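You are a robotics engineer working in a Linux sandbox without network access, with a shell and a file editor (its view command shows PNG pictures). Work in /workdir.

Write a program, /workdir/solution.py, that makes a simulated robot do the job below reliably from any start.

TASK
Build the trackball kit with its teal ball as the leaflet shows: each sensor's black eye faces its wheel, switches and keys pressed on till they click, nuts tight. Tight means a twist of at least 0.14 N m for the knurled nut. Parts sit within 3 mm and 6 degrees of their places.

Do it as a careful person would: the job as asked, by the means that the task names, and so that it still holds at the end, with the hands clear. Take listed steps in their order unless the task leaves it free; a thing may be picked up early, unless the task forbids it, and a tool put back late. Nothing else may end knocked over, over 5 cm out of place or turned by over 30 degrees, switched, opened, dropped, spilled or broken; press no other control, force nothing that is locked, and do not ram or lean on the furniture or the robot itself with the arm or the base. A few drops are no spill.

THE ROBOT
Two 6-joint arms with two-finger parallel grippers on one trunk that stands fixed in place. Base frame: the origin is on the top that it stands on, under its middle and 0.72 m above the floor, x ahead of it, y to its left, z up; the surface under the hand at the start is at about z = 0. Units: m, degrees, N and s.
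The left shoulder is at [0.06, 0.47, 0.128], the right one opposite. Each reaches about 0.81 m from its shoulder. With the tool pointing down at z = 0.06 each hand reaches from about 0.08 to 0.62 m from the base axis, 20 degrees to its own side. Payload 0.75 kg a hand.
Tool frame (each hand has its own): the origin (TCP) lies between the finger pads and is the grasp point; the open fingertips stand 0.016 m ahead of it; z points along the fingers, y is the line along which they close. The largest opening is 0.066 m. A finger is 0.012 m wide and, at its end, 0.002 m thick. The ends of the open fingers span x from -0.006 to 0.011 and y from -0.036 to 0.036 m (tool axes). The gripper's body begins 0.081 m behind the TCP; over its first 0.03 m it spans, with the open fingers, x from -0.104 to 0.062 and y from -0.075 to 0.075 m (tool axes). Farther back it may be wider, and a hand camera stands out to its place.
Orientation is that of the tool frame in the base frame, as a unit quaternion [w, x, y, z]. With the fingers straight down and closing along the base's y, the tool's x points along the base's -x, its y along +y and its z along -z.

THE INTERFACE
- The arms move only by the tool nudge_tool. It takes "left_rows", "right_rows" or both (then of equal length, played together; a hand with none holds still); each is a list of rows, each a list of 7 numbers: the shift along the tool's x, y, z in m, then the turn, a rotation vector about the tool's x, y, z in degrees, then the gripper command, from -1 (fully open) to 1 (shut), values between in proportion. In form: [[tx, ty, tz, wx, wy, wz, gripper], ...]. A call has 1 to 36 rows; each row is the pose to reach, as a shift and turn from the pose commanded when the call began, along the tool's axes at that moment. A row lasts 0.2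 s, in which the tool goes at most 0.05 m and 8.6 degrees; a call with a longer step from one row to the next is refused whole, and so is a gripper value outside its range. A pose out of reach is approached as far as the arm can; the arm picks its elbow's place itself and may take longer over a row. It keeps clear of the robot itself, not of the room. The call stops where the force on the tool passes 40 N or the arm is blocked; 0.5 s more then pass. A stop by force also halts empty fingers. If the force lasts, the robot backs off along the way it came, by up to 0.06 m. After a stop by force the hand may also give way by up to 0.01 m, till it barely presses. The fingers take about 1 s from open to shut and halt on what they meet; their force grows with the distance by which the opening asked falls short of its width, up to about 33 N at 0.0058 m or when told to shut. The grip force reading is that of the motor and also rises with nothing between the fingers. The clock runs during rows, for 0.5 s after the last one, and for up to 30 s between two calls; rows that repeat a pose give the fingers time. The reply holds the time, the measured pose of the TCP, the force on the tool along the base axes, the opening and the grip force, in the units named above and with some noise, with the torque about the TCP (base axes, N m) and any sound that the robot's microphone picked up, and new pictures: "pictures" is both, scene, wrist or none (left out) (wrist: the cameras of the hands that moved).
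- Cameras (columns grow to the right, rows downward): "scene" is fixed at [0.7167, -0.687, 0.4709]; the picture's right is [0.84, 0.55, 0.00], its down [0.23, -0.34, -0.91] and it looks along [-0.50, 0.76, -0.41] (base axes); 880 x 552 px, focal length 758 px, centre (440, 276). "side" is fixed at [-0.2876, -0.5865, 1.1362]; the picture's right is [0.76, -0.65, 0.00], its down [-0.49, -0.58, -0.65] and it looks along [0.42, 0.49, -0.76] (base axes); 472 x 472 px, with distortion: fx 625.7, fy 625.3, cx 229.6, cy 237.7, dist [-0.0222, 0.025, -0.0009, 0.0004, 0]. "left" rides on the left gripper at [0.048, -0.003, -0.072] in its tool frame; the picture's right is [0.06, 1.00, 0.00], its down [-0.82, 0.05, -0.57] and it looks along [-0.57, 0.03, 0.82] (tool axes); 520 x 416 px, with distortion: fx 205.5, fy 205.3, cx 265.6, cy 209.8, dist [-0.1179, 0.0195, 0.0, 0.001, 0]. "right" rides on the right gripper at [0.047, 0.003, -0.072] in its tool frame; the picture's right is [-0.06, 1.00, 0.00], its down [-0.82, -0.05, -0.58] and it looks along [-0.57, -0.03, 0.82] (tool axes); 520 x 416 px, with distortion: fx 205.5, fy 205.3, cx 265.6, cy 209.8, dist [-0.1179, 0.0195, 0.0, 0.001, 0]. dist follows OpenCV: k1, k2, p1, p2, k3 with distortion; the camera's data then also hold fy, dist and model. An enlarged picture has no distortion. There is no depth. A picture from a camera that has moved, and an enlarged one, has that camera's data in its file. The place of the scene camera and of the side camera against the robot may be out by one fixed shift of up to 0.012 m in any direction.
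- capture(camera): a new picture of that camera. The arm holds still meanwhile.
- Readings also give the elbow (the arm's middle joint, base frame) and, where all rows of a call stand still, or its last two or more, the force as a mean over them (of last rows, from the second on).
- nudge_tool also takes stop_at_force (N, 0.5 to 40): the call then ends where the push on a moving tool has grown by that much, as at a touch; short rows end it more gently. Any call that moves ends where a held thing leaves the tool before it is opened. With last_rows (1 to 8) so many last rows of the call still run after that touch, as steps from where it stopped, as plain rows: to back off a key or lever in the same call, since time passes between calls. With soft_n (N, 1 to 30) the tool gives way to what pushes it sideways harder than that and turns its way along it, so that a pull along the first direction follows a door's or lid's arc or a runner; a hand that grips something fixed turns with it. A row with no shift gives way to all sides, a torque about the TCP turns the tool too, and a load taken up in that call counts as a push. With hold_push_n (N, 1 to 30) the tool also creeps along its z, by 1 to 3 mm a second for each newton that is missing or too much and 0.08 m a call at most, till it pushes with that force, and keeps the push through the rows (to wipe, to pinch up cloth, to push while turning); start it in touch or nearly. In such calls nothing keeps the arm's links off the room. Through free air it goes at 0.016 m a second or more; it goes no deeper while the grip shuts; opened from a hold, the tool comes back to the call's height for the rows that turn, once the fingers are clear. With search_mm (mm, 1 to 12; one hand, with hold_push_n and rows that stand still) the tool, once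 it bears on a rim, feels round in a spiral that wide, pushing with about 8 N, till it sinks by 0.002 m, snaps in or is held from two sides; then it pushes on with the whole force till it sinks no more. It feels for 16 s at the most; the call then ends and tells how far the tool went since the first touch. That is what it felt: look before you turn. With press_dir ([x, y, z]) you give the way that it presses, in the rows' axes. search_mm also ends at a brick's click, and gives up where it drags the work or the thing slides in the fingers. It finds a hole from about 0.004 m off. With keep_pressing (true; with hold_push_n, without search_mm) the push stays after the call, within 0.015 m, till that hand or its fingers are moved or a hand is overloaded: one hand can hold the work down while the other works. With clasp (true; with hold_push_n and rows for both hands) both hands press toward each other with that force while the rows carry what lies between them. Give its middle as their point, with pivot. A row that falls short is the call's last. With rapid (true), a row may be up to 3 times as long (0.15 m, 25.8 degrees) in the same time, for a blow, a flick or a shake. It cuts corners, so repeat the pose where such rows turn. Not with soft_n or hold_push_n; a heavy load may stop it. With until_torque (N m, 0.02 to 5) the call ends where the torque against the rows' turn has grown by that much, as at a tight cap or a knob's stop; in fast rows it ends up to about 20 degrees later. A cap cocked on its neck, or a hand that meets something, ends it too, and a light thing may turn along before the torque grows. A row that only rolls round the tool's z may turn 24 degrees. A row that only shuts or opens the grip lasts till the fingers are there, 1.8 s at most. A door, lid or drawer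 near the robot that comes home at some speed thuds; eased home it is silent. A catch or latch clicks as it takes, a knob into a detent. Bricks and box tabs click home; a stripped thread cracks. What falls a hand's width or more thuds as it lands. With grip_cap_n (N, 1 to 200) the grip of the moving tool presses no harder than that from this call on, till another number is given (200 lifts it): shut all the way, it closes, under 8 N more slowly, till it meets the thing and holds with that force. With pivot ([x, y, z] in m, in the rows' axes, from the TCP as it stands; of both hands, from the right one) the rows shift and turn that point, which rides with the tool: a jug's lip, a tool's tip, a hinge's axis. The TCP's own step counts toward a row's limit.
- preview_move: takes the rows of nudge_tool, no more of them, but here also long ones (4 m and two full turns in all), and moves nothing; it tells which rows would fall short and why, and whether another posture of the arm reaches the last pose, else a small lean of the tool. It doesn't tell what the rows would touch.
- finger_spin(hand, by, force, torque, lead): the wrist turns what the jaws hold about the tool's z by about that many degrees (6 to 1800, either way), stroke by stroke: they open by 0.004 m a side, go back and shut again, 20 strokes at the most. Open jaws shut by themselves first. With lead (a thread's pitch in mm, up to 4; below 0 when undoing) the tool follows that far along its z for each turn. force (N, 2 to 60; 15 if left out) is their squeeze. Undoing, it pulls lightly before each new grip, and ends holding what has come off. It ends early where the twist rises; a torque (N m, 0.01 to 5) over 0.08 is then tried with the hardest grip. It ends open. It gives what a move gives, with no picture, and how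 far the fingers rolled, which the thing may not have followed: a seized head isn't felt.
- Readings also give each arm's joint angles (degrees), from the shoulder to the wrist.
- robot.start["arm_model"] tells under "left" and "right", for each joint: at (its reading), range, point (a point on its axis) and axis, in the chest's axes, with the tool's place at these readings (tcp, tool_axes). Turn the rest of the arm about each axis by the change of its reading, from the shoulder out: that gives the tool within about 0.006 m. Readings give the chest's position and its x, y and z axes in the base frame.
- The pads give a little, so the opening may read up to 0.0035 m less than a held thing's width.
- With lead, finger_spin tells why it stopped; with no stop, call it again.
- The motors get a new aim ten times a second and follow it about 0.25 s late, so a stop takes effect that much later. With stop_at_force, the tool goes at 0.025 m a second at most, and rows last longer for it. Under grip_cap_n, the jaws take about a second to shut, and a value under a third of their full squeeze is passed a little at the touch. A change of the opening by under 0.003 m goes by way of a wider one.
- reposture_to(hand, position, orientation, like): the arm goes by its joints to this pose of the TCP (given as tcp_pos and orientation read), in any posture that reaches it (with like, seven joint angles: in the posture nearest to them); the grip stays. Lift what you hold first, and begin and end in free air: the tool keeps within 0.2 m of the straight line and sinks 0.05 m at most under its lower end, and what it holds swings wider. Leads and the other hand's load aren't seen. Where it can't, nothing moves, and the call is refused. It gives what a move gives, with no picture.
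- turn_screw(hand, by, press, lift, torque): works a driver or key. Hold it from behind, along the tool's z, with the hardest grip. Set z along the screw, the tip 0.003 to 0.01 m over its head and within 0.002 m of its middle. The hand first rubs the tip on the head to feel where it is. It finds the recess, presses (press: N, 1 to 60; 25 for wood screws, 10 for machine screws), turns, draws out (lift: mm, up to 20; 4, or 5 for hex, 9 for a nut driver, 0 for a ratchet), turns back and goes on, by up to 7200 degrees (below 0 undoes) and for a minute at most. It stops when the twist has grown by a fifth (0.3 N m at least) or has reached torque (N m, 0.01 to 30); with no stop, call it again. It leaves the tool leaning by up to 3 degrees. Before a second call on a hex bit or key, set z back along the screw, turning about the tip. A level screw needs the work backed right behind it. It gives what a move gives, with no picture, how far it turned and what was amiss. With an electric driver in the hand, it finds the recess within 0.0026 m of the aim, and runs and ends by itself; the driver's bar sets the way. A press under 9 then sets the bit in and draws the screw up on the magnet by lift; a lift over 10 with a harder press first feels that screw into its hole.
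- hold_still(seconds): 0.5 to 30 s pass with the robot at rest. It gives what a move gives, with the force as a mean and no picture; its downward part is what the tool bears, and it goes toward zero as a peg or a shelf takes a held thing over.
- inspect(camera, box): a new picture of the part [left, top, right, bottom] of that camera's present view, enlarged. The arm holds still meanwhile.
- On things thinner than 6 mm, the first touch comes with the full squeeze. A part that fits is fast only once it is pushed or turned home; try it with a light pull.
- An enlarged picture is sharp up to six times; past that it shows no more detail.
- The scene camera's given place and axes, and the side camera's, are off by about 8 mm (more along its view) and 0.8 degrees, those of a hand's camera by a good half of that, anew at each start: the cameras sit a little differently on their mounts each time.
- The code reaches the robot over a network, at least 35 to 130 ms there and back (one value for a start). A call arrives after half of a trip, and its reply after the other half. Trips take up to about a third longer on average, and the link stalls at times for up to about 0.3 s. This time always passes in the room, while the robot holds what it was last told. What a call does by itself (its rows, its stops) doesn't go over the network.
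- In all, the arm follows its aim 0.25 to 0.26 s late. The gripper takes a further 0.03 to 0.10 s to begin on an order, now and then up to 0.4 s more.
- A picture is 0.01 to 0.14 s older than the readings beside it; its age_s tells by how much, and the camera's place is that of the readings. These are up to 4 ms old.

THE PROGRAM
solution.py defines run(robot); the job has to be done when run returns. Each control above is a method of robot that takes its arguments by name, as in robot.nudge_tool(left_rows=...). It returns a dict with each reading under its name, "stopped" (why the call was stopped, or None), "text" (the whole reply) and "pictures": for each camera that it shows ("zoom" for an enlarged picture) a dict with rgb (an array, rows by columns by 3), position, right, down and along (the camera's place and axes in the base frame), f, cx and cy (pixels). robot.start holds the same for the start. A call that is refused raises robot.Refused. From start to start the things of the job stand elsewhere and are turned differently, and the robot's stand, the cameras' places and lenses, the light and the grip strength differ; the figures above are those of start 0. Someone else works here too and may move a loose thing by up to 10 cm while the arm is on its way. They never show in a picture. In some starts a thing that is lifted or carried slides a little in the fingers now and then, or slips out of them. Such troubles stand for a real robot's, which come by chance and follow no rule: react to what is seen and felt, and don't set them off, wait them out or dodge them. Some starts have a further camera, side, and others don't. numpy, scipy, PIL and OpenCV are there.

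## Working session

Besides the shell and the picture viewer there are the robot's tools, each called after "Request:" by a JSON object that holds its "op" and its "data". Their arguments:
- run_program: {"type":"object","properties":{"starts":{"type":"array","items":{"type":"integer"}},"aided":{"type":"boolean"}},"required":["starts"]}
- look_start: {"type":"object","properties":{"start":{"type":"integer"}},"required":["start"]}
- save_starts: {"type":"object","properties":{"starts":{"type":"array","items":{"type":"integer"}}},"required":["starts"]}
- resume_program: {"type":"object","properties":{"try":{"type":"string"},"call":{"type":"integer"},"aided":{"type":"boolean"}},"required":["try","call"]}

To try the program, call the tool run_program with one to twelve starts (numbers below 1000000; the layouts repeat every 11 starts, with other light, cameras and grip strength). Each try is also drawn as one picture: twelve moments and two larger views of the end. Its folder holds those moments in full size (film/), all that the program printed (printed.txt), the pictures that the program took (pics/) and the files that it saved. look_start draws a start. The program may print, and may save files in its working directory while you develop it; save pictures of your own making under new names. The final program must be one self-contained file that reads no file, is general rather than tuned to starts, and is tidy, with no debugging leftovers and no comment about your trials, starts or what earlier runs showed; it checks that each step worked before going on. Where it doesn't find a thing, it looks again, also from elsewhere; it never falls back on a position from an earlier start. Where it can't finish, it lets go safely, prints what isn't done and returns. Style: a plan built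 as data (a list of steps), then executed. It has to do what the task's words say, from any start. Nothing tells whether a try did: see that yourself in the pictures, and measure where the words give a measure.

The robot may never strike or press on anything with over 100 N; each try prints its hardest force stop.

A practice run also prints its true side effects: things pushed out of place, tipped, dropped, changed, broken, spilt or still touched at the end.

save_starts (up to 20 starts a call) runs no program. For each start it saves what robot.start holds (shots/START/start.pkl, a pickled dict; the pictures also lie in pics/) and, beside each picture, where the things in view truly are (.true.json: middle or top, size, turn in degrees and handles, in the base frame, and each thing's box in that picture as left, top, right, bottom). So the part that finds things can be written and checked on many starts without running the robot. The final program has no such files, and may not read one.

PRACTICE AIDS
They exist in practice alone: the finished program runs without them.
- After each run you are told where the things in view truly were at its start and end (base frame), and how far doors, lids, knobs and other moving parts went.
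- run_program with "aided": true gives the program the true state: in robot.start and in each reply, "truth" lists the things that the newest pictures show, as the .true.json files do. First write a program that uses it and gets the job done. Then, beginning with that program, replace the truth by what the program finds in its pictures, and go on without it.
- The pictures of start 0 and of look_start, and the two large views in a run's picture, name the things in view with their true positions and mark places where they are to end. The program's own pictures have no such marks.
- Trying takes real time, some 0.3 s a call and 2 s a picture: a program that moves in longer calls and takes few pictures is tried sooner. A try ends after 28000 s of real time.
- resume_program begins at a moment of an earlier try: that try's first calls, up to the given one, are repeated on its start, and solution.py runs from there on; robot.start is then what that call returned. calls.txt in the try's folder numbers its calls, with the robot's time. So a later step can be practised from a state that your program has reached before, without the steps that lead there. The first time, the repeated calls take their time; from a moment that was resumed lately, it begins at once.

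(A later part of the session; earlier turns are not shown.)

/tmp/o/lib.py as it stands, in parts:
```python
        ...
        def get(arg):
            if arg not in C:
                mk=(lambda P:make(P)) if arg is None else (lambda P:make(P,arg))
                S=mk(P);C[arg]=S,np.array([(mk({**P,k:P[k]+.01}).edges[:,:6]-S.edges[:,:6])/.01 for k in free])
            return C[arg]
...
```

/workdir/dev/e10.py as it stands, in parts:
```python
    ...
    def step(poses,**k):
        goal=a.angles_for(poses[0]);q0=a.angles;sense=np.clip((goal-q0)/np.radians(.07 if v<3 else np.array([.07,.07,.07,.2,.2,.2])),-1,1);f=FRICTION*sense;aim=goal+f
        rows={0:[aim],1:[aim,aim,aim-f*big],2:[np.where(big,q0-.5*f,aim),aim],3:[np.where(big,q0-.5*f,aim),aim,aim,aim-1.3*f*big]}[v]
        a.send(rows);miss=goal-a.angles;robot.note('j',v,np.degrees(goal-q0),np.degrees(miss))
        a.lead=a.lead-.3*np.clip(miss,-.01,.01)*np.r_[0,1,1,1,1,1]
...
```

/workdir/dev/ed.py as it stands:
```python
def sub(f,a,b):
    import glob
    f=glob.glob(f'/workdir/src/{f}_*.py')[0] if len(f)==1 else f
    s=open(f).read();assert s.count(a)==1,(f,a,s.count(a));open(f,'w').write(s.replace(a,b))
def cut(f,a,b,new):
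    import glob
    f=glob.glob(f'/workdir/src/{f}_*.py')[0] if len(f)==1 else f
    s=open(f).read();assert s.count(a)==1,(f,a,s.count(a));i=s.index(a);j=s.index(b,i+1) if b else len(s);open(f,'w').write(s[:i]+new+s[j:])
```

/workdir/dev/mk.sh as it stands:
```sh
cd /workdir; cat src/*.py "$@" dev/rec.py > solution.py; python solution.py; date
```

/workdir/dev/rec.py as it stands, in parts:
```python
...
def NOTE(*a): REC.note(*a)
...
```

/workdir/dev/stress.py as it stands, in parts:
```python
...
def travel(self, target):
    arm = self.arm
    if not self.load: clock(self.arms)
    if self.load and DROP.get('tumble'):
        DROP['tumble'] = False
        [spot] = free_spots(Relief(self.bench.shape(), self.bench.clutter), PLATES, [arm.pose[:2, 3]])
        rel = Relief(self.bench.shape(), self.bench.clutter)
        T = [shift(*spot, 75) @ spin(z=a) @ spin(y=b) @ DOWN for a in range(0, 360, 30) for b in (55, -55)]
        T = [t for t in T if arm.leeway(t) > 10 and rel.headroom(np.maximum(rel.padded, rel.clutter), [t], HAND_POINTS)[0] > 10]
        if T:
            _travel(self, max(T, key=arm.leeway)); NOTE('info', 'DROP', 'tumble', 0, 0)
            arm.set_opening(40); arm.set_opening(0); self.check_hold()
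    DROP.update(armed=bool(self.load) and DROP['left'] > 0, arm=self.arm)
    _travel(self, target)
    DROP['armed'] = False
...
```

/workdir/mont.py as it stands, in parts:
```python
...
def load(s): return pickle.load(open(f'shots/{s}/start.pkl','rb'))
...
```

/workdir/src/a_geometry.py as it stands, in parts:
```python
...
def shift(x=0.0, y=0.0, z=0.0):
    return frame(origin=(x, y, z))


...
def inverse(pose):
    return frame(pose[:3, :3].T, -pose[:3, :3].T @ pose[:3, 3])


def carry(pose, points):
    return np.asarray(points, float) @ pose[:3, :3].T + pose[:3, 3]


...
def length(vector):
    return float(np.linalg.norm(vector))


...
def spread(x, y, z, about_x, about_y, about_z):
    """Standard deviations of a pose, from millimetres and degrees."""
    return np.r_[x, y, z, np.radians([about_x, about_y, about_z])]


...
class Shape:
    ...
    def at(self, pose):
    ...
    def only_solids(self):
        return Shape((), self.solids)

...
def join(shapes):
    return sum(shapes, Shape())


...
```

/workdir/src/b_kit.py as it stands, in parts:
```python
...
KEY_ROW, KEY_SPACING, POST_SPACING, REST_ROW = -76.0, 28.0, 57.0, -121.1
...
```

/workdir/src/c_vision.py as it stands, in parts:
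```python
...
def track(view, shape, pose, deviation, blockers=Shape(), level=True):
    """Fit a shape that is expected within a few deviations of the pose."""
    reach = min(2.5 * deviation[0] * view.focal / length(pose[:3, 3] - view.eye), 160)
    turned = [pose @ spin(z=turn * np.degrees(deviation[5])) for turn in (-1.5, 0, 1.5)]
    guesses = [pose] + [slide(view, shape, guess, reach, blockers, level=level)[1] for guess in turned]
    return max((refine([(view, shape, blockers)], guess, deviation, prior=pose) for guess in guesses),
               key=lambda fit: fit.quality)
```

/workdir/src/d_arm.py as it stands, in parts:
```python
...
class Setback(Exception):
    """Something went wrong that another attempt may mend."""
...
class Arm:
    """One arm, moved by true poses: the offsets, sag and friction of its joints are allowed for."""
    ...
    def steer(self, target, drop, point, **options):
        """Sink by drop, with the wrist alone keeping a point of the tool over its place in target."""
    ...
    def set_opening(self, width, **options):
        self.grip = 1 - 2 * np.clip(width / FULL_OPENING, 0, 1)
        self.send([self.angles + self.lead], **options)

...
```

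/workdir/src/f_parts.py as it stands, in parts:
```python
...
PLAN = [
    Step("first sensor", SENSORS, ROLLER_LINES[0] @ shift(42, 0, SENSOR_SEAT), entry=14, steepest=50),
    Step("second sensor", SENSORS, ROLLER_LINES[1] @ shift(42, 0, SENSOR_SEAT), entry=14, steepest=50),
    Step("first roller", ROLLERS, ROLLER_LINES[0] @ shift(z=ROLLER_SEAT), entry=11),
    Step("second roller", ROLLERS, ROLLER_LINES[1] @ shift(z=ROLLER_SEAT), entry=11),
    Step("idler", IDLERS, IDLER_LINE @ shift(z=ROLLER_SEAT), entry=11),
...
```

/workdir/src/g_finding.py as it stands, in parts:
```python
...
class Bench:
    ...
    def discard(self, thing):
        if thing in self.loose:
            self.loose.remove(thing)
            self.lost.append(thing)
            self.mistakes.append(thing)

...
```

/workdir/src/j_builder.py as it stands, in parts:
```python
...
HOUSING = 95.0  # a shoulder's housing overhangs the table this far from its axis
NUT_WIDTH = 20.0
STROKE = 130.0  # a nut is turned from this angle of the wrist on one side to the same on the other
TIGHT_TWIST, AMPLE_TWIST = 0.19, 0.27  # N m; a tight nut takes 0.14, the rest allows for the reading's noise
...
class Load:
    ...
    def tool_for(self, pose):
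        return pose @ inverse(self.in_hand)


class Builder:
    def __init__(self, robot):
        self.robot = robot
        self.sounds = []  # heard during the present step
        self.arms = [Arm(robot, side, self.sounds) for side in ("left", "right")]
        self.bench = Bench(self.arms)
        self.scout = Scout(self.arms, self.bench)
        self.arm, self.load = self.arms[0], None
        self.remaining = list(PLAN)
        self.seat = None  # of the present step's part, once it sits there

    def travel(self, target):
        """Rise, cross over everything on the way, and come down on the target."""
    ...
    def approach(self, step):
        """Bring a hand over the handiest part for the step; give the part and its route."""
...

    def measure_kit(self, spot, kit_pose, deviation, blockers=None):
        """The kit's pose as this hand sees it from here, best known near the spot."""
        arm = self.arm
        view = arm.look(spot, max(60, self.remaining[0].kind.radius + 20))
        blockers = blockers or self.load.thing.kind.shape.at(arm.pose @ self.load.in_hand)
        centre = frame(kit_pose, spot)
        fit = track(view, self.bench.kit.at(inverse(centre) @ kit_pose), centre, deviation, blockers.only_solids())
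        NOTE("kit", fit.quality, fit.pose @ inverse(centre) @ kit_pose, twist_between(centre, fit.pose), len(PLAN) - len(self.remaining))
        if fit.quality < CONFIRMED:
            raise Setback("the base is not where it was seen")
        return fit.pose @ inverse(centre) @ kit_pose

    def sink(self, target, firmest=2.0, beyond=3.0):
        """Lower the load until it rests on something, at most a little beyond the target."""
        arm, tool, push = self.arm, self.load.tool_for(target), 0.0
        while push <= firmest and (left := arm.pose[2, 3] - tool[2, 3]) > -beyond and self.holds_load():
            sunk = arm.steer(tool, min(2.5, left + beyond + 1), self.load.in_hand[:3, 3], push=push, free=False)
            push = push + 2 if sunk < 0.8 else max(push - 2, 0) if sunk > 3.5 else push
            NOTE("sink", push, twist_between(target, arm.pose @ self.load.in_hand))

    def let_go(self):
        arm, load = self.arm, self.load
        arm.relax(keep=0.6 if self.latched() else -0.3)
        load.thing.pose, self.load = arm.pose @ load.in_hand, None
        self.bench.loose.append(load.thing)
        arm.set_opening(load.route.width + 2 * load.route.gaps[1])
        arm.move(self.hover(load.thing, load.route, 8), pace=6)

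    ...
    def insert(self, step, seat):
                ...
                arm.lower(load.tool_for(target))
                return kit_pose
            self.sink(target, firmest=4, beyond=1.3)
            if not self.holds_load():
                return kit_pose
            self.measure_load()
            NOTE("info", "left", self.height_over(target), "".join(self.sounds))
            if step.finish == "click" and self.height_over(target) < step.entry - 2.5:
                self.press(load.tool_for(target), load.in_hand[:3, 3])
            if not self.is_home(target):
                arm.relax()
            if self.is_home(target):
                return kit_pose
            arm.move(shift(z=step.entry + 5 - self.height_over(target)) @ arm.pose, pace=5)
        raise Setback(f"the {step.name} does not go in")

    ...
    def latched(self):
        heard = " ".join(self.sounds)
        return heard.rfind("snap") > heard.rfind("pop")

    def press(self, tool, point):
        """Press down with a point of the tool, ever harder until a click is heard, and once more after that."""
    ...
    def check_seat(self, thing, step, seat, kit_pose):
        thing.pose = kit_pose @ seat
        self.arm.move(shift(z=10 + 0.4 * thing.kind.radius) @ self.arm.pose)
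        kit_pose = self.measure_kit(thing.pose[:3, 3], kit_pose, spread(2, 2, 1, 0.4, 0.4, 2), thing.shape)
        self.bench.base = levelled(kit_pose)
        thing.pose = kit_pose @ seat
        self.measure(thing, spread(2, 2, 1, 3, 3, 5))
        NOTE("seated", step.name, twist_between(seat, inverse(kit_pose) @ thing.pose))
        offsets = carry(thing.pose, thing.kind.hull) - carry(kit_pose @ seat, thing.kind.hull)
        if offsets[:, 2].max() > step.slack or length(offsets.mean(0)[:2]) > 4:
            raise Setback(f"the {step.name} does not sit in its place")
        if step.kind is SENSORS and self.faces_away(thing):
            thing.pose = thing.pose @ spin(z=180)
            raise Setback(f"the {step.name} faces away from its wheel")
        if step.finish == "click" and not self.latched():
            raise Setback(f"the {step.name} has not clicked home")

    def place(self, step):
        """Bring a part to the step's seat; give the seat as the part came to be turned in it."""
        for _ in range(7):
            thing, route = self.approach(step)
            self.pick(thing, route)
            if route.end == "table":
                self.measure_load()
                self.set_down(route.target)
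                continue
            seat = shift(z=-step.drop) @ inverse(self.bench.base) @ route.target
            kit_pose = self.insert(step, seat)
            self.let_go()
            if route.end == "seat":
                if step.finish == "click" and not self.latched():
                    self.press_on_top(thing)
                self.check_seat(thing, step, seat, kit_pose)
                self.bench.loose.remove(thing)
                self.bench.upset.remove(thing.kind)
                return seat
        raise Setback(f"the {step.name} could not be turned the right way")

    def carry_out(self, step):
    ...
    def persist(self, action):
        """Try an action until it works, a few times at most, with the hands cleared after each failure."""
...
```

```bash
cd /workdir/dev; python3 - <<'E'
from ed import *
sub('j','''        self.seat = None  # of the present step's part, once it sits there
''','''        self.seat = None  # of the present step's part, once it sits there
        self.fast = False  # whether that part has held against a pull
''')
sub('j','''    def measure_kit(self, spot, kit_pose, deviation, blockers=None):
        """The kit's pose as this hand sees it from here, best known near the spot."""
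''','''    def measure_kit(self, spot, kit_pose, deviation, blockers=None, portion=None):
        """The pose of the kit, or of a portion of it, as this hand sees it from here; best known near the spot."""
''')
sub('j','''        fit = track(view, self.bench.kit.at(inverse(centre) @ kit_pose), centre, deviation, blockers.only_solids())
''','''        shape = (portion or self.bench.kit).at(inverse(centre) @ kit_pose)
        fit = track(view, shape, centre, deviation, blockers.only_solids())
''')
sub('j','''                self.press(load.tool_for(target), load.in_hand[:3, 3])
''','''                self.press(load.tool_for(target), load.in_hand[:3, 3])
                if not self.latched():
                    self.tug(target, kit_pose)
''')
sub('j','''        return heard.rfind("snap") > heard.rfind("pop")
''','''        return self.remaining[0].finish == "click" and (self.fast or heard.rfind("snap") > heard.rfind("pop"))

    def height_over_board(self, spot, kit_pose):
        board = join(part.shape for part in self.bench.seated if abs(part.pose[1, 3] - KEY_ROW) < 1)
        pose = self.measure_kit(spot, kit_pose, spread(1.5, 1.5, 3, 1.5, 1.5, 1), portion=board)
        return self.arm.pose[2, 3] - carry(pose @ inverse(kit_pose), spot)[2]

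    def tug(self, target, kit_pose):
        """Pull lightly at a load that gave no click: if the board comes along on its pegs, it is fast all the same."""
        arm, spot = self.arm, target[:3, 3]
        start, before = arm.pose, self.height_over_board(spot, kit_pose)
        for _ in range(6):
            arm.steer(start, -1.2, self.load.in_hand[:3, 3], free=False)
            if arm.pose[2, 3] > start[2, 3] + TUG:
                NOTE("info", "tug", (arm.pose - start)[:3, 3], "rel", self.height_over_board(spot, kit_pose) - before)
                self.fast = self.height_over_board(spot, kit_pose) < before + TUG / 2
                break
        self.sink(target, firmest=4, beyond=1.3)
''')
sub('j','''NUT_WIDTH = 20.0
''','''TUG = 3.0  # how far a switch or key is pulled to try it; the board's pegs are twice as long
NUT_WIDTH = 20.0
''')
sub('j','''        if offsets[:, 2].max() > step.slack or length(offsets.mean(0)[:2]) > 4:
''','''        if not self.latched() and (offsets[:, 2].max() > step.slack or length(offsets.mean(0)[:2]) > 4):
''')
sub('j','''        for _ in range(7):
            thing, route = self.approach(step)
''','''        if self.latched():  # to take it again would pull the board out
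            self.bench.loose = [thing for thing in self.bench.loose if thing.kind is not step.kind]
            return step.seat
        for _ in range(7):
            thing, route = self.approach(step)
''')
sub('j','''        self.seat = None
        self.sounds.clear()
''','''        self.seat, self.fast = None, False
        self.sounds.clear()
''')
sub('j','''        arm = self.arm
        if self.load:
            arm.set_opening(0)
''','''        arm = self.arm
        if self.load and self.latched():
            self.let_go()
        elif self.load:
            arm.set_opening(0)
''')
E
cat stress.py rec.py
```

```text
import random
class TimeUp(Exception): pass
DROP = dict(left=0, armed=False, done=False)
_play, _travel = Arm.play, Builder.travel
def play(self, rows, last_aim, **options):
    if not (DROP['armed'] and self is DROP['arm'] and len(rows) > 4):
        return _play(self, rows, last_aim, **options)
    DROP['armed'] = False; DROP['left'] -= 1
    k = RND.randrange(len(rows)) if RND.random() < .8 else len(rows) - 1
    rows = [np.r_[row, self.grip].tolist() for row in rows]
    rows += [list(rows[-1]) for _ in range(min(36 - len(rows), max(0, k + 8 - len(rows))))]
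    k = min(k, len(rows) - 6)
    for row in rows[k:k + 3]: row[6] = 1 - 2 * (self.width + 7) / 66
    NOTE('info', 'DROP', DROP['name'], k, len(rows))
    self.read(self.robot.nudge_tool(**{self.side + "_rows": rows}, **options))
    self.lead = last_aim - self.angles
    return self.reply
def clock(arms):
    if max(a.reply['time'] for a in arms) > 1750: raise TimeUp()
def travel(self, target):
    arm = self.arm
    if not self.load: clock(self.arms)
    if self.load and DROP.get('tumble'):
        DROP['tumble'] = False
        [spot] = free_spots(Relief(self.bench.shape(), self.bench.clutter), PLATES, [arm.pose[:2, 3]])
        rel = Relief(self.bench.shape(), self.bench.clutter)
        T = [shift(*spot, 75) @ spin(z=a) @ spin(y=b) @ DOWN for a in range(0, 360, 30) for b in (55, -55)]
        T = [t for t in T if arm.leeway(t) > 10 and rel.headroom(np.maximum(rel.padded, rel.clutter), [t], HAND_POINTS)[0] > 10]
        if T:
            _travel(self, max(T, key=arm.leeway)); NOTE('info', 'DROP', 'tumble', 0, 0)
            arm.set_opening(40); arm.set_opening(0); self.check_hold()
    DROP.update(armed=bool(self.load) and DROP['left'] > 0, arm=self.arm)
    _travel(self, target)
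    DROP['armed'] = False
_search = Scout.search
def search(self, *a):
    clock(self.arms); return _search(self, *a)
Arm.play, Builder.travel, Scout.search = play, travel, search
def build(self):
    global RND
    RND = random.Random(int(self.robot.start['pictures']['left']['rgb'].sum()))
    PLAN[:] = [PLAN[k] for k in (5, 6, 7, 8, 9, 10, 11, 12, 13, 15, 0, 1, 2, 3, 4, 14)]
    self.remaining = list(PLAN)
    try:
        if self.persist(self.survey):
            while len(self.remaining) > 7:
                step = self.remaining[0]
                DROP.update(left=step.name == 'second nut', tumble=step.name == 'first nut', name=step.name)
                NOTE('info', 'STEP', step.name)
                if not self.persist(lambda: self.carry_out(step)):
                    NOTE('info', 'FAILED', step.name); break
                self.remaining.pop(0)
    except TimeUp:
        print('time up')
    return self.remaining[:1]
Builder.build = build


import pickle, time, traceback
class Recorder:
    def __init__(s,robot): s._r=robot; s.start=robot.start; s.Refused=robot.Refused; s.log=[]; s.notes=[]
    def __getattr__(s,name):
        def call(**kw):
            r=getattr(s._r,name)(**kw)
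            s.log.append((name,kw,{k:(v if k!='pictures' else {c:{a:b for a,b in p.items() if a!='rgb'} for c,p in v.items()}) for k,v in r.items()}))
            return r
        return call
    def note(s,*a): s.notes.append((len(s.log),)+a)
def NOTE(*a): REC.note(*a)
_vi=View.__init__
def _vinit(s,*a): _vi(s,*a);s.call=len(REC.log)-1
View.__init__=_vinit
_run=run
def run(robot):
    global REC
    REC=Recorder(robot);t0=time.process_time()
    try: _run(REC)
    except Exception: print(traceback.format_exc()[-250:])
    finally:
        st={k:(v if k!='pictures' else {c:{a:b for a,b in p.items() if a!='rgb'} for c,p in v.items()}) for k,v in robot.start.items()}
        import resource;REC.note('cpu',round(time.process_time()-t0),resource.getrusage(0).ru_maxrss//1024)
        pickle.dump((st,REC.log,REC.notes),open('log.pkl','wb'))
```

```bash
cd /workdir/dev; cat > deaf.py <<'E'


H = dict(mute=False, real=False, neg=False, kit=None, fail='')
_read, _sink, _mk, _ml, _cs = Arm.read, Builder.sink, Builder.measure_kit, Builder.measure_load, Builder.check_seat
def read(self, reply):
    _read(self, reply)
    if self.sounds[-1]:
        NOTE('info', 'HEARD', self.sounds[-1]); H['real'] = True
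        if H['mute']: self.sounds.pop()
    return reply
def measure_kit(self, *a, **k):
    p = _mk(self, *a, **k)
    if 'portion' not in k: H['kit'] = p
    return p
def sink(self, target, **k):
    if H['neg'] and k:
        H['neg'] = False
        _sink(self, shift(z=4.5) @ target, firmest=0, beyond=0)
        NOTE('info', 'NEG', str(H['real']))
        self.tug(target, H['kit']); self.fast = False
    else: _sink(self, target, **k)
def measure_load(self):
    if H['fail'] == 'load' and self.latched():
        H['fail'] = ''; raise Setback('forced in hand')
    _ml(self)
def check_seat(self, *a):
    _cs(self, *a)
    if H['fail'] == 'seat':
        H['fail'] = ''; self.bench.discard(a[0]); raise Setback('forced at check')
Arm.read, Builder.sink, Builder.measure_kit, Builder.measure_load, Builder.check_seat = read, sink, measure_kit, measure_load, check_seat
def build(self):
    odd = int(self.robot.start['pictures']['left']['rgb'].sum()) % 4
    PLAN[:] = PLAN[5:10]
    self.remaining = list(PLAN)
    if self.persist(self.survey):
        while self.remaining and self.arms[0].reply['time'] < 800:
            step = self.remaining[0]; click = step.finish == 'click'
            fail = {(0, 'yellow switch'): 'load', (1, 'red key'): 'seat', (2, 'red key'): 'load'}.get((odd, step.name), '')
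            H.update(mute=fail != 'load', real=False, neg=click, fail=fail)
            NOTE('info', 'STEP', step.name)
            if not self.persist(lambda: self.carry_out(step)): break
            self.remaining.pop(0)
    return self.remaining
Builder.build = build
ATTEMPTS = 3
E
python3 smoke.py 3 0.04 | tail -4; python3 smoke.py 4 0.06 | tail -4; sh mk.sh dev/deaf.py
```

```text
3 778 left 0 ['the sensor is not where it was seen', 'the sensor is not where it was seen', 'the fingers caught a fork beside the', 'the fingers caught a fork beside the', 'the fingers caught a fork beside the', 'the base is not where it was seen', 'the fingers caught a fork beside the', 'the fingers caught a fork beside the', 'the fingers caught a fork beside the', 'the red key has not clicked home', 'the nut is not where it was seen', 'the wrist rest is not where it was s', '']
4 1252 left 0 ['the base is not where it was seen', 'the sensor is not where it was seen', 'the sensor is not where it was seen', 'the sensor is not where it was seen', 'the fingers caught a fork beside the', 'the base is not where it was seen', 'the idler is not where it was seen', 'the base is not where it was seen', 'the base is not where it was seen', 'the fingers caught a fork beside the', 'the switch board is not where it was', 'the red switch has not clicked home', 'the red switch has not clicked home', 'the red switch is not where it was s']
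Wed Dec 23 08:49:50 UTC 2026
```

Request:
{"op": "run_program", "data": {"starts": [308,309,310,311,312,313,314,315,316,317,318], "aided": true}}

```text
start 308: the program ran to its end; ended at 462 s after 366 calls; force stops 0; side effects: none; picture: runs/041_start308/film.png
truly, at the start (base frame, m): trackball base middle [0.285, 0.037, 0.036], turned -89.0 degrees; slotted roller middle [0.225, 0.332, 0.032], turned -93.0 degrees; slotted roller middle [0.265, 0.33, 0.032], turned -93.0 degrees; idler roller middle [0.305, 0.336, 0.032], turned -93.0 degrees; wheel sensor middle [0.267, -0.078, 0.015], turned -75.0 degrees; wheel sensor middle [0.157, 0.335, 0.015], turned 139.0 degrees; top plate middle [0.398, 0.288, 0.008], turned -90.0 degrees; thumb wheel ring middle [0.489, 0.485, 0.005], turned 52.0 degrees; resin ball middle [0.352, -0.102, 0.026], turned -174.0 degrees; switch board middle [0.353, -0.278, 0.007], turned -15.0 degrees; wrist rest middle [0.075, -0.152, 0.012], turned 176.0 degrees; knurled nut middle [0.147, 0.266, 0.008], turned -159.0 degrees; knurled nut middle [0.481, 0.348, 0.008], turned -83.0 degrees; key switch middle [0.244, -0.217, 0.011], turned -164.0 degrees; key switch middle [0.288, 0.147, 0.011], turned 128.0 degrees; key cap middle [0.344, 0.186, 0.008], turned -106.0 degrees
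truly, at the end (base frame, m): trackball base middle [0.285, 0.037, 0.036], turned -89.0 degrees; slotted roller middle [0.225, 0.332, 0.032], turned -93.0 degrees; slotted roller middle [0.265, 0.33, 0.032], turned -93.0 degrees; idler roller middle [0.305, 0.336, 0.032], turned -93.0 degrees; wheel sensor middle [0.267, -0.078, 0.015], turned -75.0 degrees; wheel sensor middle [0.157, 0.335, 0.015], turned 139.0 degrees; top plate middle [0.398, 0.288, 0.008], turned -90.0 degrees; thumb wheel ring middle [0.489, 0.485, 0.005], turned 52.0 degrees; resin ball middle [0.352, -0.102, 0.026], turned -174.0 degrees; switch board middle [0.116, 0.048, 0.007], turned -90.0 degrees; wrist rest middle [0.075, -0.152, 0.012], turned 176.0 degrees; knurled nut middle [0.147, 0.266, 0.008], turned -159.0 degrees; knurled nut middle [0.481, 0.348, 0.008], turned -83.0 degrees; key switch middle [0.115, 0.076, 0.013], turned 90.0 degrees; key switch middle [0.116, 0.02, 0.013], turned 90.0 degrees; key cap middle [0.344, 0.186, 0.008], turned -106.0 degrees
setback: the yellow switch has not clicked home
setback: the base is not where it was seen
setback: the base is not where it was seen
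not done: yellow switch, red key, yellow key

start 309: the program ran to its end; ended at 510 s after 416 calls; force stops 0; side effects: none; picture: runs/041_start309/film.png
truly, at the start (base frame, m): trackball base middle [0.305, 0.0, 0.036], turned -90.0 degrees; slotted roller middle [0.237, 0.209, 0.032], turned -90.0 degrees; slotted roller middle [0.277, 0.209, 0.032], turned -90.0 degrees; idler roller middle [0.317, 0.218, 0.032], turned -90.0 degrees; wheel sensor middle [0.485, 0.217, 0.015], turned 40.0 degrees; wheel sensor middle [0.304, -0.205, 0.015], turned -85.0 degrees; top plate middle [0.495, 0.228, 0.008], turned 165.0 degrees; thumb wheel ring middle [0.438, 0.382, 0.005], turned 137.0 degrees; resin ball middle [0.406, -0.171, 0.033], turned -77.0 degrees; switch board middle [0.058, -0.144, 0.007], turned 117.0 degrees; wrist rest middle [0.4, -0.361, 0.012], turned 120.0 degrees; knurled nut middle [0.093, -0.034, 0.008], turned -136.0 degrees; knurled nut middle [0.129, 0.234, 0.008], turned 99.0 degrees; key switch middle [0.368, 0.16, 0.011], turned 178.0 degrees; key switch middle [0.281, -0.135, 0.011], turned -155.0 degrees; key cap middle [0.146, 0.007, 0.008], turned -122.0 degrees
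truly, at the end (base frame, m): trackball base middle [0.305, 0.0, 0.036], turned -90.0 degrees; slotted roller middle [0.237, 0.209, 0.032], turned -90.0 degrees; slotted roller middle [0.277, 0.209, 0.032], turned -90.0 degrees; idler roller middle [0.317, 0.218, 0.032], turned -90.0 degrees; wheel sensor middle [0.485, 0.217, 0.015], turned 40.0 degrees; wheel sensor middle [0.304, -0.205, 0.015], turned -85.0 degrees; top plate middle [0.495, 0.228, 0.008], turned 165.0 degrees; thumb wheel ring middle [0.438, 0.382, 0.005], turned 137.0 degrees; resin ball middle [0.406, -0.171, 0.033], turned -77.0 degrees; switch board middle [0.276, 0.0, 0.028], turned -90.0 degrees; wrist rest middle [0.4, -0.361, 0.012], turned 120.0 degrees; knurled nut middle [0.093, -0.034, 0.008], turned -136.0 degrees; knurled nut middle [0.129, 0.234, 0.008], turned 99.0 degrees; key switch middle [0.276, 0.028, 0.034], turned 90.0 degrees; key switch middle [0.276, -0.028, 0.034], turned -90.0 degrees; key cap middle [0.276, 0.028, 0.046], turned 180.0 degrees
the trackball is built

start 310: the program ran to its end; ended at 530 s after 465 calls; force stops 0; side effects: none; picture: runs/041_start310/film.png
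truly, at the start (base frame, m): trackball base middle [0.295, -0.009, 0.036], turned -93.0 degrees; slotted roller middle [0.237, 0.235, 0.032], turned -83.0 degrees; slotted roller middle [0.276, 0.24, 0.032], turned -83.0 degrees; idler roller middle [0.315, 0.255, 0.032], turned -83.0 degrees; wheel sensor middle [0.32, 0.342, 0.015], turned 125.0 degrees; wheel sensor middle [0.182, 0.286, 0.015], turned 93.0 degrees; top plate middle [0.417, 0.164, 0.008], turned -86.0 degrees; thumb wheel ring middle [0.417, 0.353, 0.005], turned 33.0 degrees; resin ball middle [0.268, -0.189, 0.026], turned -94.0 degrees; switch board middle [0.126, -0.032, 0.007], turned -60.0 degrees; wrist rest middle [0.348, -0.181, 0.012], turned -83.0 degrees; knurled nut middle [0.124, 0.14, 0.008], turned 26.0 degrees; knurled nut middle [0.113, 0.085, 0.008], turned -105.0 degrees; key switch middle [0.241, -0.123, 0.011], turned 108.0 degrees; key switch middle [0.316, -0.295, 0.011], turned 102.0 degrees; key cap middle [0.493, -0.267, 0.008], turned 46.0 degrees
truly, at the end (base frame, m): trackball base middle [0.295, -0.009, 0.036], turned -93.0 degrees; slotted roller middle [0.237, 0.235, 0.032], turned -83.0 degrees; slotted roller middle [0.276, 0.24, 0.032], turned -83.0 degrees; idler roller middle [0.315, 0.255, 0.032], turned -83.0 degrees; wheel sensor middle [0.32, 0.342, 0.015], turned 125.0 degrees; wheel sensor middle [0.182, 0.286, 0.015], turned 93.0 degrees; top plate middle [0.417, 0.164, 0.008], turned -86.0 degrees; thumb wheel ring middle [0.417, 0.353, 0.005], turned 33.0 degrees; resin ball middle [0.268, -0.189, 0.026], turned -94.0 degrees; switch board middle [0.265, -0.008, 0.028], turned -92.0 degrees; wrist rest middle [0.348, -0.181, 0.012], turned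 -83.0 degrees; knurled nut middle [0.124, 0.14, 0.008], turned 26.0 degrees; knurled nut middle [0.113, 0.085, 0.008], turned -105.0 degrees; key switch middle [0.267, 0.02, 0.034], turned 88.0 degrees; key switch middle [0.264, -0.036, 0.034], turned 178.0 degrees; key cap middle [0.267, 0.02, 0.046], turned 88.0 degrees
setback: forced in hand
setback: the red key has not clicked home
the trackball is built

start 311: the program ran to its end; ended at 531 s after 439 calls; force stops 0; side effects: none; picture: runs/041_start311/film.png
truly, at the start (base frame, m): trackball base middle [0.283, -0.001, 0.036], turned -91.0 degrees; slotted roller middle [0.179, 0.233, 0.032], turned -81.0 degrees; slotted roller middle [0.218, 0.239, 0.032], turned -81.0 degrees; idler roller middle [0.256, 0.255, 0.032], turned -81.0 degrees; wheel sensor middle [0.295, -0.173, 0.015], turned 130.0 degrees; wheel sensor middle [0.374, 0.123, 0.025], turned 170.0 degrees; top plate middle [0.362, 0.18, 0.008], turned -90.0 degrees; thumb wheel ring middle [0.503, 0.271, 0.005], turned -142.0 degrees; resin ball middle [0.201, -0.17, 0.026], turned 60.0 degrees; switch board middle [0.046, -0.113, 0.007], turned 165.0 degrees; wrist rest middle [0.079, -0.258, 0.012], turned 154.0 degrees; knurled nut middle [0.396, 0.286, 0.008], turned 68.0 degrees; knurled nut middle [0.109, 0.103, 0.008], turned 0.0 degrees; key switch middle [0.407, 0.079, 0.011], turned -24.0 degrees; key switch middle [0.292, -0.119, 0.011], turned -35.0 degrees; key cap middle [0.39, -0.249, 0.008], turned 21.0 degrees
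truly, at the end (base frame, m): trackball base middle [0.283, -0.001, 0.036], turned -91.0 degrees; slotted roller middle [0.179, 0.233, 0.032], turned -81.0 degrees; slotted roller middle [0.218, 0.239, 0.032], turned -81.0 degrees; idler roller middle [0.256, 0.255, 0.032], turned -81.0 degrees; wheel sensor middle [0.295, -0.173, 0.015], turned 130.0 degrees; wheel sensor middle [0.374, 0.123, 0.025], turned 170.0 degrees; top plate middle [0.362, 0.18, 0.008], turned -90.0 degrees; thumb wheel ring middle [0.503, 0.271, 0.005], turned -142.0 degrees; resin ball middle [0.201, -0.17, 0.026], turned 60.0 degrees; switch board middle [0.253, -0.001, 0.028], turned -91.0 degrees; wrist rest middle [0.079, -0.258, 0.012], turned 154.0 degrees; knurled nut middle [0.396, 0.286, 0.008], turned 68.0 degrees; knurled nut middle [0.109, 0.103, 0.008], turned 0.0 degrees; key switch middle [0.254, 0.027, 0.034], turned -2.0 degrees; key switch middle [0.253, -0.029, 0.034], turned -1.0 degrees; key cap middle [0.254, 0.027, 0.046], turned -91.0 degrees
the trackball is built

start 312: the program ran to its end; ended at 592 s after 490 calls; force stops 0; side effects: none; picture: runs/041_start312/film.png
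truly, at the start (base frame, m): trackball base middle [0.311, 0.08, 0.036], turned -90.0 degrees; slotted roller middle [0.234, 0.286, 0.032], turned -93.0 degrees; slotted roller middle [0.274, 0.284, 0.032], turned -93.0 degrees; idler roller middle [0.314, 0.292, 0.032], turned -93.0 degrees; wheel sensor middle [0.217, -0.032, 0.015], turned -172.0 degrees; wheel sensor middle [0.42, 0.368, 0.025], turned -24.0 degrees; top plate middle [0.44, 0.297, 0.008], turned -95.0 degrees; thumb wheel ring middle [0.288, 0.383, 0.005], turned 177.0 degrees; resin ball middle [0.332, -0.103, 0.026], turned 12.0 degrees; switch board middle [0.118, 0.122, 0.007], turned 88.0 degrees; wrist rest middle [0.408, -0.241, 0.012], turned -177.0 degrees; knurled nut middle [0.164, 0.21, 0.008], turned 144.0 degrees; knurled nut middle [0.609, 0.363, 0.008], turned 25.0 degrees; key switch middle [0.338, -0.042, 0.011], turned 12.0 degrees; key switch middle [0.439, 0.052, 0.011], turned 165.0 degrees; key cap middle [0.31, -0.17, 0.008], turned 155.0 degrees
truly, at the end (base frame, m): trackball base middle [0.311, 0.08, 0.036], turned -90.0 degrees; slotted roller middle [0.234, 0.286, 0.032], turned -93.0 degrees; slotted roller middle [0.274, 0.284, 0.032], turned -93.0 degrees; idler roller middle [0.314, 0.292, 0.032], turned -93.0 degrees; wheel sensor middle [0.217, -0.032, 0.015], turned -172.0 degrees; wheel sensor middle [0.42, 0.368, 0.025], turned -24.0 degrees; top plate middle [0.44, 0.297, 0.008], turned -95.0 degrees; thumb wheel ring middle [0.288, 0.383, 0.005], turned 177.0 degrees; resin ball middle [0.332, -0.103, 0.026], turned 12.0 degrees; switch board middle [0.281, 0.08, 0.028], turned -90.0 degrees; wrist rest middle [0.408, -0.241, 0.012], turned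 -177.0 degrees; knurled nut middle [0.164, 0.21, 0.008], turned 144.0 degrees; knurled nut middle [0.609, 0.363, 0.008], turned 25.0 degrees; key switch middle [0.281, 0.108, 0.034], turned 180.0 degrees; key switch middle [0.281, 0.052, 0.034], turned 89.0 degrees; key cap middle [0.281, 0.108, 0.046], turned 0.0 degrees
setback: the red switch has not clicked home
setback: forced at check
the trackball is built

start 313: the program ran to its end; ended at 574 s after 441 calls; force stops 0; side effects: none; picture: runs/041_start313/film.png
truly, at the start (base frame, m): trackball base middle [0.295, -0.015, 0.036], turned -90.0 degrees; slotted roller middle [0.244, 0.247, 0.032], turned -91.0 degrees; slotted roller middle [0.284, 0.246, 0.032], turned -91.0 degrees; idler roller middle [0.325, 0.255, 0.032], turned -91.0 degrees; wheel sensor middle [0.13, 0.267, 0.015], turned 73.0 degrees; wheel sensor middle [0.431, 0.013, 0.015], turned 171.0 degrees; top plate middle [0.473, 0.246, 0.008], turned -130.0 degrees; thumb wheel ring middle [0.284, 0.441, 0.005], turned 168.0 degrees; resin ball middle [0.1, -0.144, 0.026], turned -162.0 degrees; switch board middle [0.153, -0.219, 0.007], turned 7.0 degrees; wrist rest middle [0.404, -0.352, 0.012], turned 24.0 degrees; knurled nut middle [0.161, 0.26, 0.008], turned 34.0 degrees; knurled nut middle [0.231, 0.333, 0.008], turned -134.0 degrees; key switch middle [0.452, -0.069, 0.011], turned 55.0 degrees; key switch middle [0.248, 0.106, 0.011], turned 139.0 degrees; key cap middle [0.118, 0.102, 0.008], turned 105.0 degrees
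truly, at the end (base frame, m): trackball base middle [0.295, -0.015, 0.036], turned -90.0 degrees; slotted roller middle [0.244, 0.247, 0.032], turned -91.0 degrees; slotted roller middle [0.284, 0.246, 0.032], turned -91.0 degrees; idler roller middle [0.325, 0.255, 0.032], turned -91.0 degrees; wheel sensor middle [0.13, 0.267, 0.015], turned 73.0 degrees; wheel sensor middle [0.431, 0.013, 0.015], turned 171.0 degrees; top plate middle [0.473, 0.246, 0.008], turned -130.0 degrees; thumb wheel ring middle [0.284, 0.441, 0.005], turned 168.0 degrees; resin ball middle [0.1, -0.144, 0.026], turned -162.0 degrees; switch board middle [0.266, -0.014, 0.028], turned -91.0 degrees; wrist rest middle [0.404, -0.352, 0.012], turned 24.0 degrees; knurled nut middle [0.161, 0.26, 0.008], turned 34.0 degrees; knurled nut middle [0.231, 0.333, 0.008], turned -134.0 degrees; key switch middle [0.266, 0.014, 0.034], turned 89.0 degrees; key switch middle [0.265, -0.042, 0.034], turned 89.0 degrees; key cap middle [0.266, 0.014, 0.046], turned 90.0 degrees
setback: the red switch is not where it was seen
setback: forced in hand
the trackball is built

start 314: the program ran to its end; ended at 460 s after 333 calls; force stops 0; side effects: none; picture: runs/041_start314/film.png
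truly, at the start (base frame, m): trackball base middle [0.305, -0.035, 0.036], turned 1.0 degrees; slotted roller middle [0.246, 0.231, 0.032], turned -78.0 degrees; slotted roller middle [0.285, 0.239, 0.032], turned -78.0 degrees; idler roller middle [0.322, 0.257, 0.032], turned -78.0 degrees; wheel sensor middle [0.412, 0.353, 0.015], turned 27.0 degrees; wheel sensor middle [0.138, 0.087, 0.015], turned -47.0 degrees; top plate middle [0.101, 0.263, 0.008], turned -107.0 degrees; thumb wheel ring middle [0.368, 0.445, 0.005], turned 13.0 degrees; resin ball middle [0.293, -0.249, 0.026], turned 14.0 degrees; switch board middle [0.136, -0.22, 0.007], turned -19.0 degrees; wrist rest middle [0.425, -0.296, 0.012], turned 123.0 degrees; knurled nut middle [0.469, 0.192, 0.008], turned 115.0 degrees; knurled nut middle [0.214, 0.351, 0.008], turned -178.0 degrees; key switch middle [0.058, -0.049, 0.011], turned -59.0 degrees; key switch middle [0.344, -0.192, 0.011], turned -74.0 degrees; key cap middle [0.412, 0.196, 0.008], turned -133.0 degrees
truly, at the end (base frame, m): trackball base middle [0.305, -0.035, 0.036], turned 1.0 degrees; slotted roller middle [0.246, 0.231, 0.032], turned -78.0 degrees; slotted roller middle [0.285, 0.239, 0.032], turned -78.0 degrees; idler roller middle [0.322, 0.257, 0.032], turned -78.0 degrees; wheel sensor middle [0.412, 0.353, 0.015], turned 27.0 degrees; wheel sensor middle [0.138, 0.087, 0.015], turned -47.0 degrees; top plate middle [0.101, 0.263, 0.008], turned -107.0 degrees; thumb wheel ring middle [0.368, 0.445, 0.005], turned 13.0 degrees; resin ball middle [0.293, -0.249, 0.026], turned 14.0 degrees; switch board middle [0.187, -0.094, 0.016], turned 3.0 degrees; wrist rest middle [0.425, -0.296, 0.012], turned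 123.0 degrees; knurled nut middle [0.469, 0.192, 0.008], turned 115.0 degrees; knurled nut middle [0.214, 0.351, 0.008], turned -178.0 degrees; key switch middle [0.159, -0.095, 0.017], turned 93.0 degrees; key switch middle [0.344, -0.192, 0.011], turned -74.0 degrees; key cap middle [0.412, 0.196, 0.008], turned -133.0 degrees
setback: the red switch has not clicked home
setback: the base is not where it was seen
setback: the base is not where it was seen
not done: red switch, yellow switch, red key, yellow key

start 315: the program ran to its end; ended at 544 s after 384 calls; force stops 0; side effects: none; picture: runs/041_start315/film.png
truly, at the start (base frame, m): trackball base middle [0.331, 0.007, 0.036], turned -88.0 degrees; slotted roller middle [0.171, 0.223, 0.032], turned -54.0 degrees; slotted roller middle [0.203, 0.246, 0.032], turned -54.0 degrees; idler roller middle [0.23, 0.278, 0.032], turned -54.0 degrees; wheel sensor middle [0.255, -0.111, 0.015], turned 117.0 degrees; wheel sensor middle [0.404, 0.153, 0.025], turned 115.0 degrees; top plate middle [0.428, 0.209, 0.008], turned -89.0 degrees; thumb wheel ring middle [0.293, 0.427, 0.005], turned 28.0 degrees; resin ball middle [0.333, -0.139, 0.026], turned 134.0 degrees; switch board middle [0.126, -0.101, 0.007], turned -90.0 degrees; wrist rest middle [0.149, -0.242, 0.012], turned -62.0 degrees; knurled nut middle [0.191, -0.088, 0.008], turned -54.0 degrees; knurled nut middle [0.173, 0.371, 0.008], turned -156.0 degrees; key switch middle [0.179, 0.006, 0.011], turned 28.0 degrees; key switch middle [0.304, -0.222, 0.011], turned 93.0 degrees; key cap middle [0.437, -0.24, 0.008], turned 74.0 degrees
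truly, at the end (base frame, m): trackball base middle [0.331, 0.007, 0.036], turned -88.0 degrees; slotted roller middle [0.171, 0.223, 0.032], turned -54.0 degrees; slotted roller middle [0.203, 0.246, 0.032], turned -54.0 degrees; idler roller middle [0.23, 0.278, 0.032], turned -54.0 degrees; wheel sensor middle [0.255, -0.111, 0.015], turned 117.0 degrees; wheel sensor middle [0.404, 0.153, 0.025], turned 115.0 degrees; top plate middle [0.428, 0.209, 0.008], turned -89.0 degrees; thumb wheel ring middle [0.293, 0.427, 0.005], turned 28.0 degrees; resin ball middle [0.333, -0.139, 0.026], turned 134.0 degrees; switch board middle [0.159, 0.016, 0.007], turned -88.0 degrees; wrist rest middle [0.149, -0.242, 0.012], turned -62.0 degrees; knurled nut middle [0.191, -0.088, 0.008], turned -54.0 degrees; knurled nut middle [0.173, 0.371, 0.008], turned -156.0 degrees; key switch middle [0.158, 0.044, 0.013], turned 2.0 degrees; key switch middle [0.16, -0.012, 0.013], turned 92.0 degrees; key cap middle [0.437, -0.24, 0.008], turned 74.0 degrees
setback: the yellow switch has not clicked home
setback: the base is not where it was seen
setback: the base is not where it was seen
not done: yellow switch, red key, yellow key

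start 316: the program ran to its end; ended at 553 s after 440 calls; force stops 0; side effects: none; picture: runs/041_start316/film.png
truly, at the start (base frame, m): trackball base middle [0.305, -0.02, 0.036], turned -87.0 degrees; slotted roller middle [0.209, 0.185, 0.032], turned -76.0 degrees; slotted roller middle [0.248, 0.194, 0.032], turned -76.0 degrees; idler roller middle [0.285, 0.213, 0.032], turned -76.0 degrees; wheel sensor middle [0.436, 0.062, 0.015], turned 124.0 degrees; wheel sensor middle [0.393, 0.323, 0.015], turned -138.0 degrees; top plate middle [0.447, 0.214, 0.008], turned -107.0 degrees; thumb wheel ring middle [0.367, 0.394, 0.005], turned 23.0 degrees; resin ball middle [0.428, -0.17, 0.033], turned -85.0 degrees; switch board middle [0.147, -0.085, 0.007], turned 78.0 degrees; wrist rest middle [0.135, -0.218, 0.012], turned 156.0 degrees; knurled nut middle [0.083, 0.139, 0.008], turned 29.0 degrees; knurled nut middle [0.142, 0.153, 0.008], turned -144.0 degrees; key switch middle [0.406, -0.24, 0.011], turned 127.0 degrees; key switch middle [0.475, -0.052, 0.011], turned -141.0 degrees; key cap middle [0.465, -0.313, 0.008], turned -52.0 degrees
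truly, at the end (base frame, m): trackball base middle [0.305, -0.02, 0.036], turned -87.0 degrees; slotted roller middle [0.209, 0.185, 0.032], turned -76.0 degrees; slotted roller middle [0.248, 0.194, 0.032], turned -76.0 degrees; idler roller middle [0.285, 0.213, 0.032], turned -76.0 degrees; wheel sensor middle [0.436, 0.062, 0.015], turned 124.0 degrees; wheel sensor middle [0.393, 0.323, 0.015], turned -138.0 degrees; top plate middle [0.447, 0.214, 0.008], turned -107.0 degrees; thumb wheel ring middle [0.367, 0.394, 0.005], turned 23.0 degrees; resin ball middle [0.428, -0.17, 0.033], turned -85.0 degrees; switch board middle [0.276, -0.021, 0.028], turned -87.0 degrees; wrist rest middle [0.135, -0.218, 0.012], turned 156.0 degrees; knurled nut middle [0.083, 0.139, 0.008], turned 29.0 degrees; knurled nut middle [0.142, 0.153, 0.008], turned -144.0 degrees; key switch middle [0.274, 0.007, 0.034], turned -177.0 degrees; key switch middle [0.277, -0.049, 0.034], turned -177.0 degrees; key cap middle [0.274, 0.007, 0.046], turned -177.0 degrees
setback: forced in hand
the trackball is built

start 317: the program ran to its end; ended at 474 s after 367 calls; force stops 0; side effects: none; picture: runs/041_start317/film.png
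truly, at the start (base frame, m): trackball base middle [0.355, 0.078, 0.036], turned 176.0 degrees; slotted roller middle [0.217, 0.301, 0.032], turned -90.0 degrees; slotted roller middle [0.257, 0.301, 0.032], turned -90.0 degrees; idler roller middle [0.297, 0.31, 0.032], turned -90.0 degrees; wheel sensor middle [0.178, 0.309, 0.015], turned 102.0 degrees; wheel sensor middle [0.489, 0.365, 0.015], turned 36.0 degrees; top plate middle [0.389, 0.294, 0.008], turned -84.0 degrees; thumb wheel ring middle [0.499, 0.476, 0.005], turned 44.0 degrees; resin ball middle [0.427, -0.137, 0.026], turned 145.0 degrees; switch board middle [0.181, -0.089, 0.007], turned 85.0 degrees; wrist rest middle [0.32, -0.196, 0.012], turned 91.0 degrees; knurled nut middle [0.118, 0.351, 0.008], turned -81.0 degrees; knurled nut middle [0.309, 0.505, 0.008], turned 101.0 degrees; key switch middle [0.139, -0.006, 0.011], turned 129.0 degrees; key switch middle [0.164, 0.146, 0.011], turned 115.0 degrees; key cap middle [0.232, 0.155, 0.008], turned 146.0 degrees
truly, at the end (base frame, m): trackball base middle [0.355, 0.078, 0.036], turned 176.0 degrees; slotted roller middle [0.217, 0.301, 0.032], turned -90.0 degrees; slotted roller middle [0.257, 0.301, 0.032], turned -90.0 degrees; idler roller middle [0.297, 0.31, 0.032], turned -90.0 degrees; wheel sensor middle [0.178, 0.309, 0.015], turned 102.0 degrees; wheel sensor middle [0.489, 0.365, 0.015], turned 36.0 degrees; top plate middle [0.389, 0.294, 0.008], turned -84.0 degrees; thumb wheel ring middle [0.499, 0.476, 0.005], turned 44.0 degrees; resin ball middle [0.427, -0.137, 0.026], turned 145.0 degrees; switch board middle [0.233, 0.072, 0.016], turned 174.0 degrees; wrist rest middle [0.32, -0.196, 0.012], turned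 91.0 degrees; knurled nut middle [0.118, 0.351, 0.008], turned -81.0 degrees; knurled nut middle [0.309, 0.505, 0.008], turned 101.0 degrees; key switch middle [0.26, 0.069, 0.026], turned 174.0 degrees; key switch middle [0.205, 0.075, 0.017], turned 83.0 degrees; key cap middle [0.232, 0.155, 0.008], turned 146.0 degrees
setback: the yellow switch has not clicked home
setback: the base is not where it was seen
setback: the base is not where it was seen
not done: yellow switch, red key, yellow key

start 318: the program ran to its end; ended at 447 s after 377 calls; force stops 0; side effects: none; picture: runs/041_start318/film.png
truly, at the start (base frame, m): trackball base middle [0.311, -0.02, 0.036], turned -90.0 degrees; slotted roller middle [0.192, 0.203, 0.032], turned -87.0 degrees; slotted roller middle [0.232, 0.204, 0.032], turned -87.0 degrees; idler roller middle [0.272, 0.216, 0.032], turned -87.0 degrees; wheel sensor middle [0.326, 0.271, 0.015], turned 20.0 degrees; wheel sensor middle [0.224, 0.371, 0.015], turned 164.0 degrees; top plate middle [0.424, 0.155, 0.008], turned -86.0 degrees; thumb wheel ring middle [0.488, 0.318, 0.005], turned -4.0 degrees; resin ball middle [0.282, -0.154, 0.026], turned -158.0 degrees; switch board middle [0.225, -0.296, 0.007], turned -155.0 degrees; wrist rest middle [0.055, -0.206, 0.012], turned 38.0 degrees; knurled nut middle [0.324, 0.329, 0.008], turned 92.0 degrees; knurled nut middle [0.074, -0.001, 0.008], turned -120.0 degrees; key switch middle [0.176, 0.044, 0.011], turned -90.0 degrees; key switch middle [0.323, 0.093, 0.011], turned 81.0 degrees; key cap middle [0.345, -0.19, 0.008], turned -7.0 degrees
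truly, at the end (base frame, m): trackball base middle [0.311, -0.02, 0.036], turned -90.0 degrees; slotted roller middle [0.192, 0.203, 0.032], turned -87.0 degrees; slotted roller middle [0.232, 0.204, 0.032], turned -87.0 degrees; idler roller middle [0.272, 0.216, 0.032], turned -87.0 degrees; wheel sensor middle [0.326, 0.271, 0.015], turned 20.0 degrees; wheel sensor middle [0.224, 0.371, 0.015], turned 164.0 degrees; top plate middle [0.424, 0.155, 0.008], turned -86.0 degrees; thumb wheel ring middle [0.488, 0.318, 0.005], turned -4.0 degrees; resin ball middle [0.282, -0.154, 0.026], turned -158.0 degrees; switch board middle [0.281, -0.02, 0.028], turned -90.0 degrees; wrist rest middle [0.055, -0.206, 0.012], turned 38.0 degrees; knurled nut middle [0.324, 0.329, 0.008], turned 92.0 degrees; knurled nut middle [0.074, -0.001, 0.008], turned -120.0 degrees; key switch middle [0.281, 0.008, 0.034], turned -91.0 degrees; key switch middle [0.281, -0.048, 0.034], turned 89.0 degrees; key cap middle [0.281, 0.008, 0.046], turned 89.0 degrees
setback: forced in hand
the trackball is built
```

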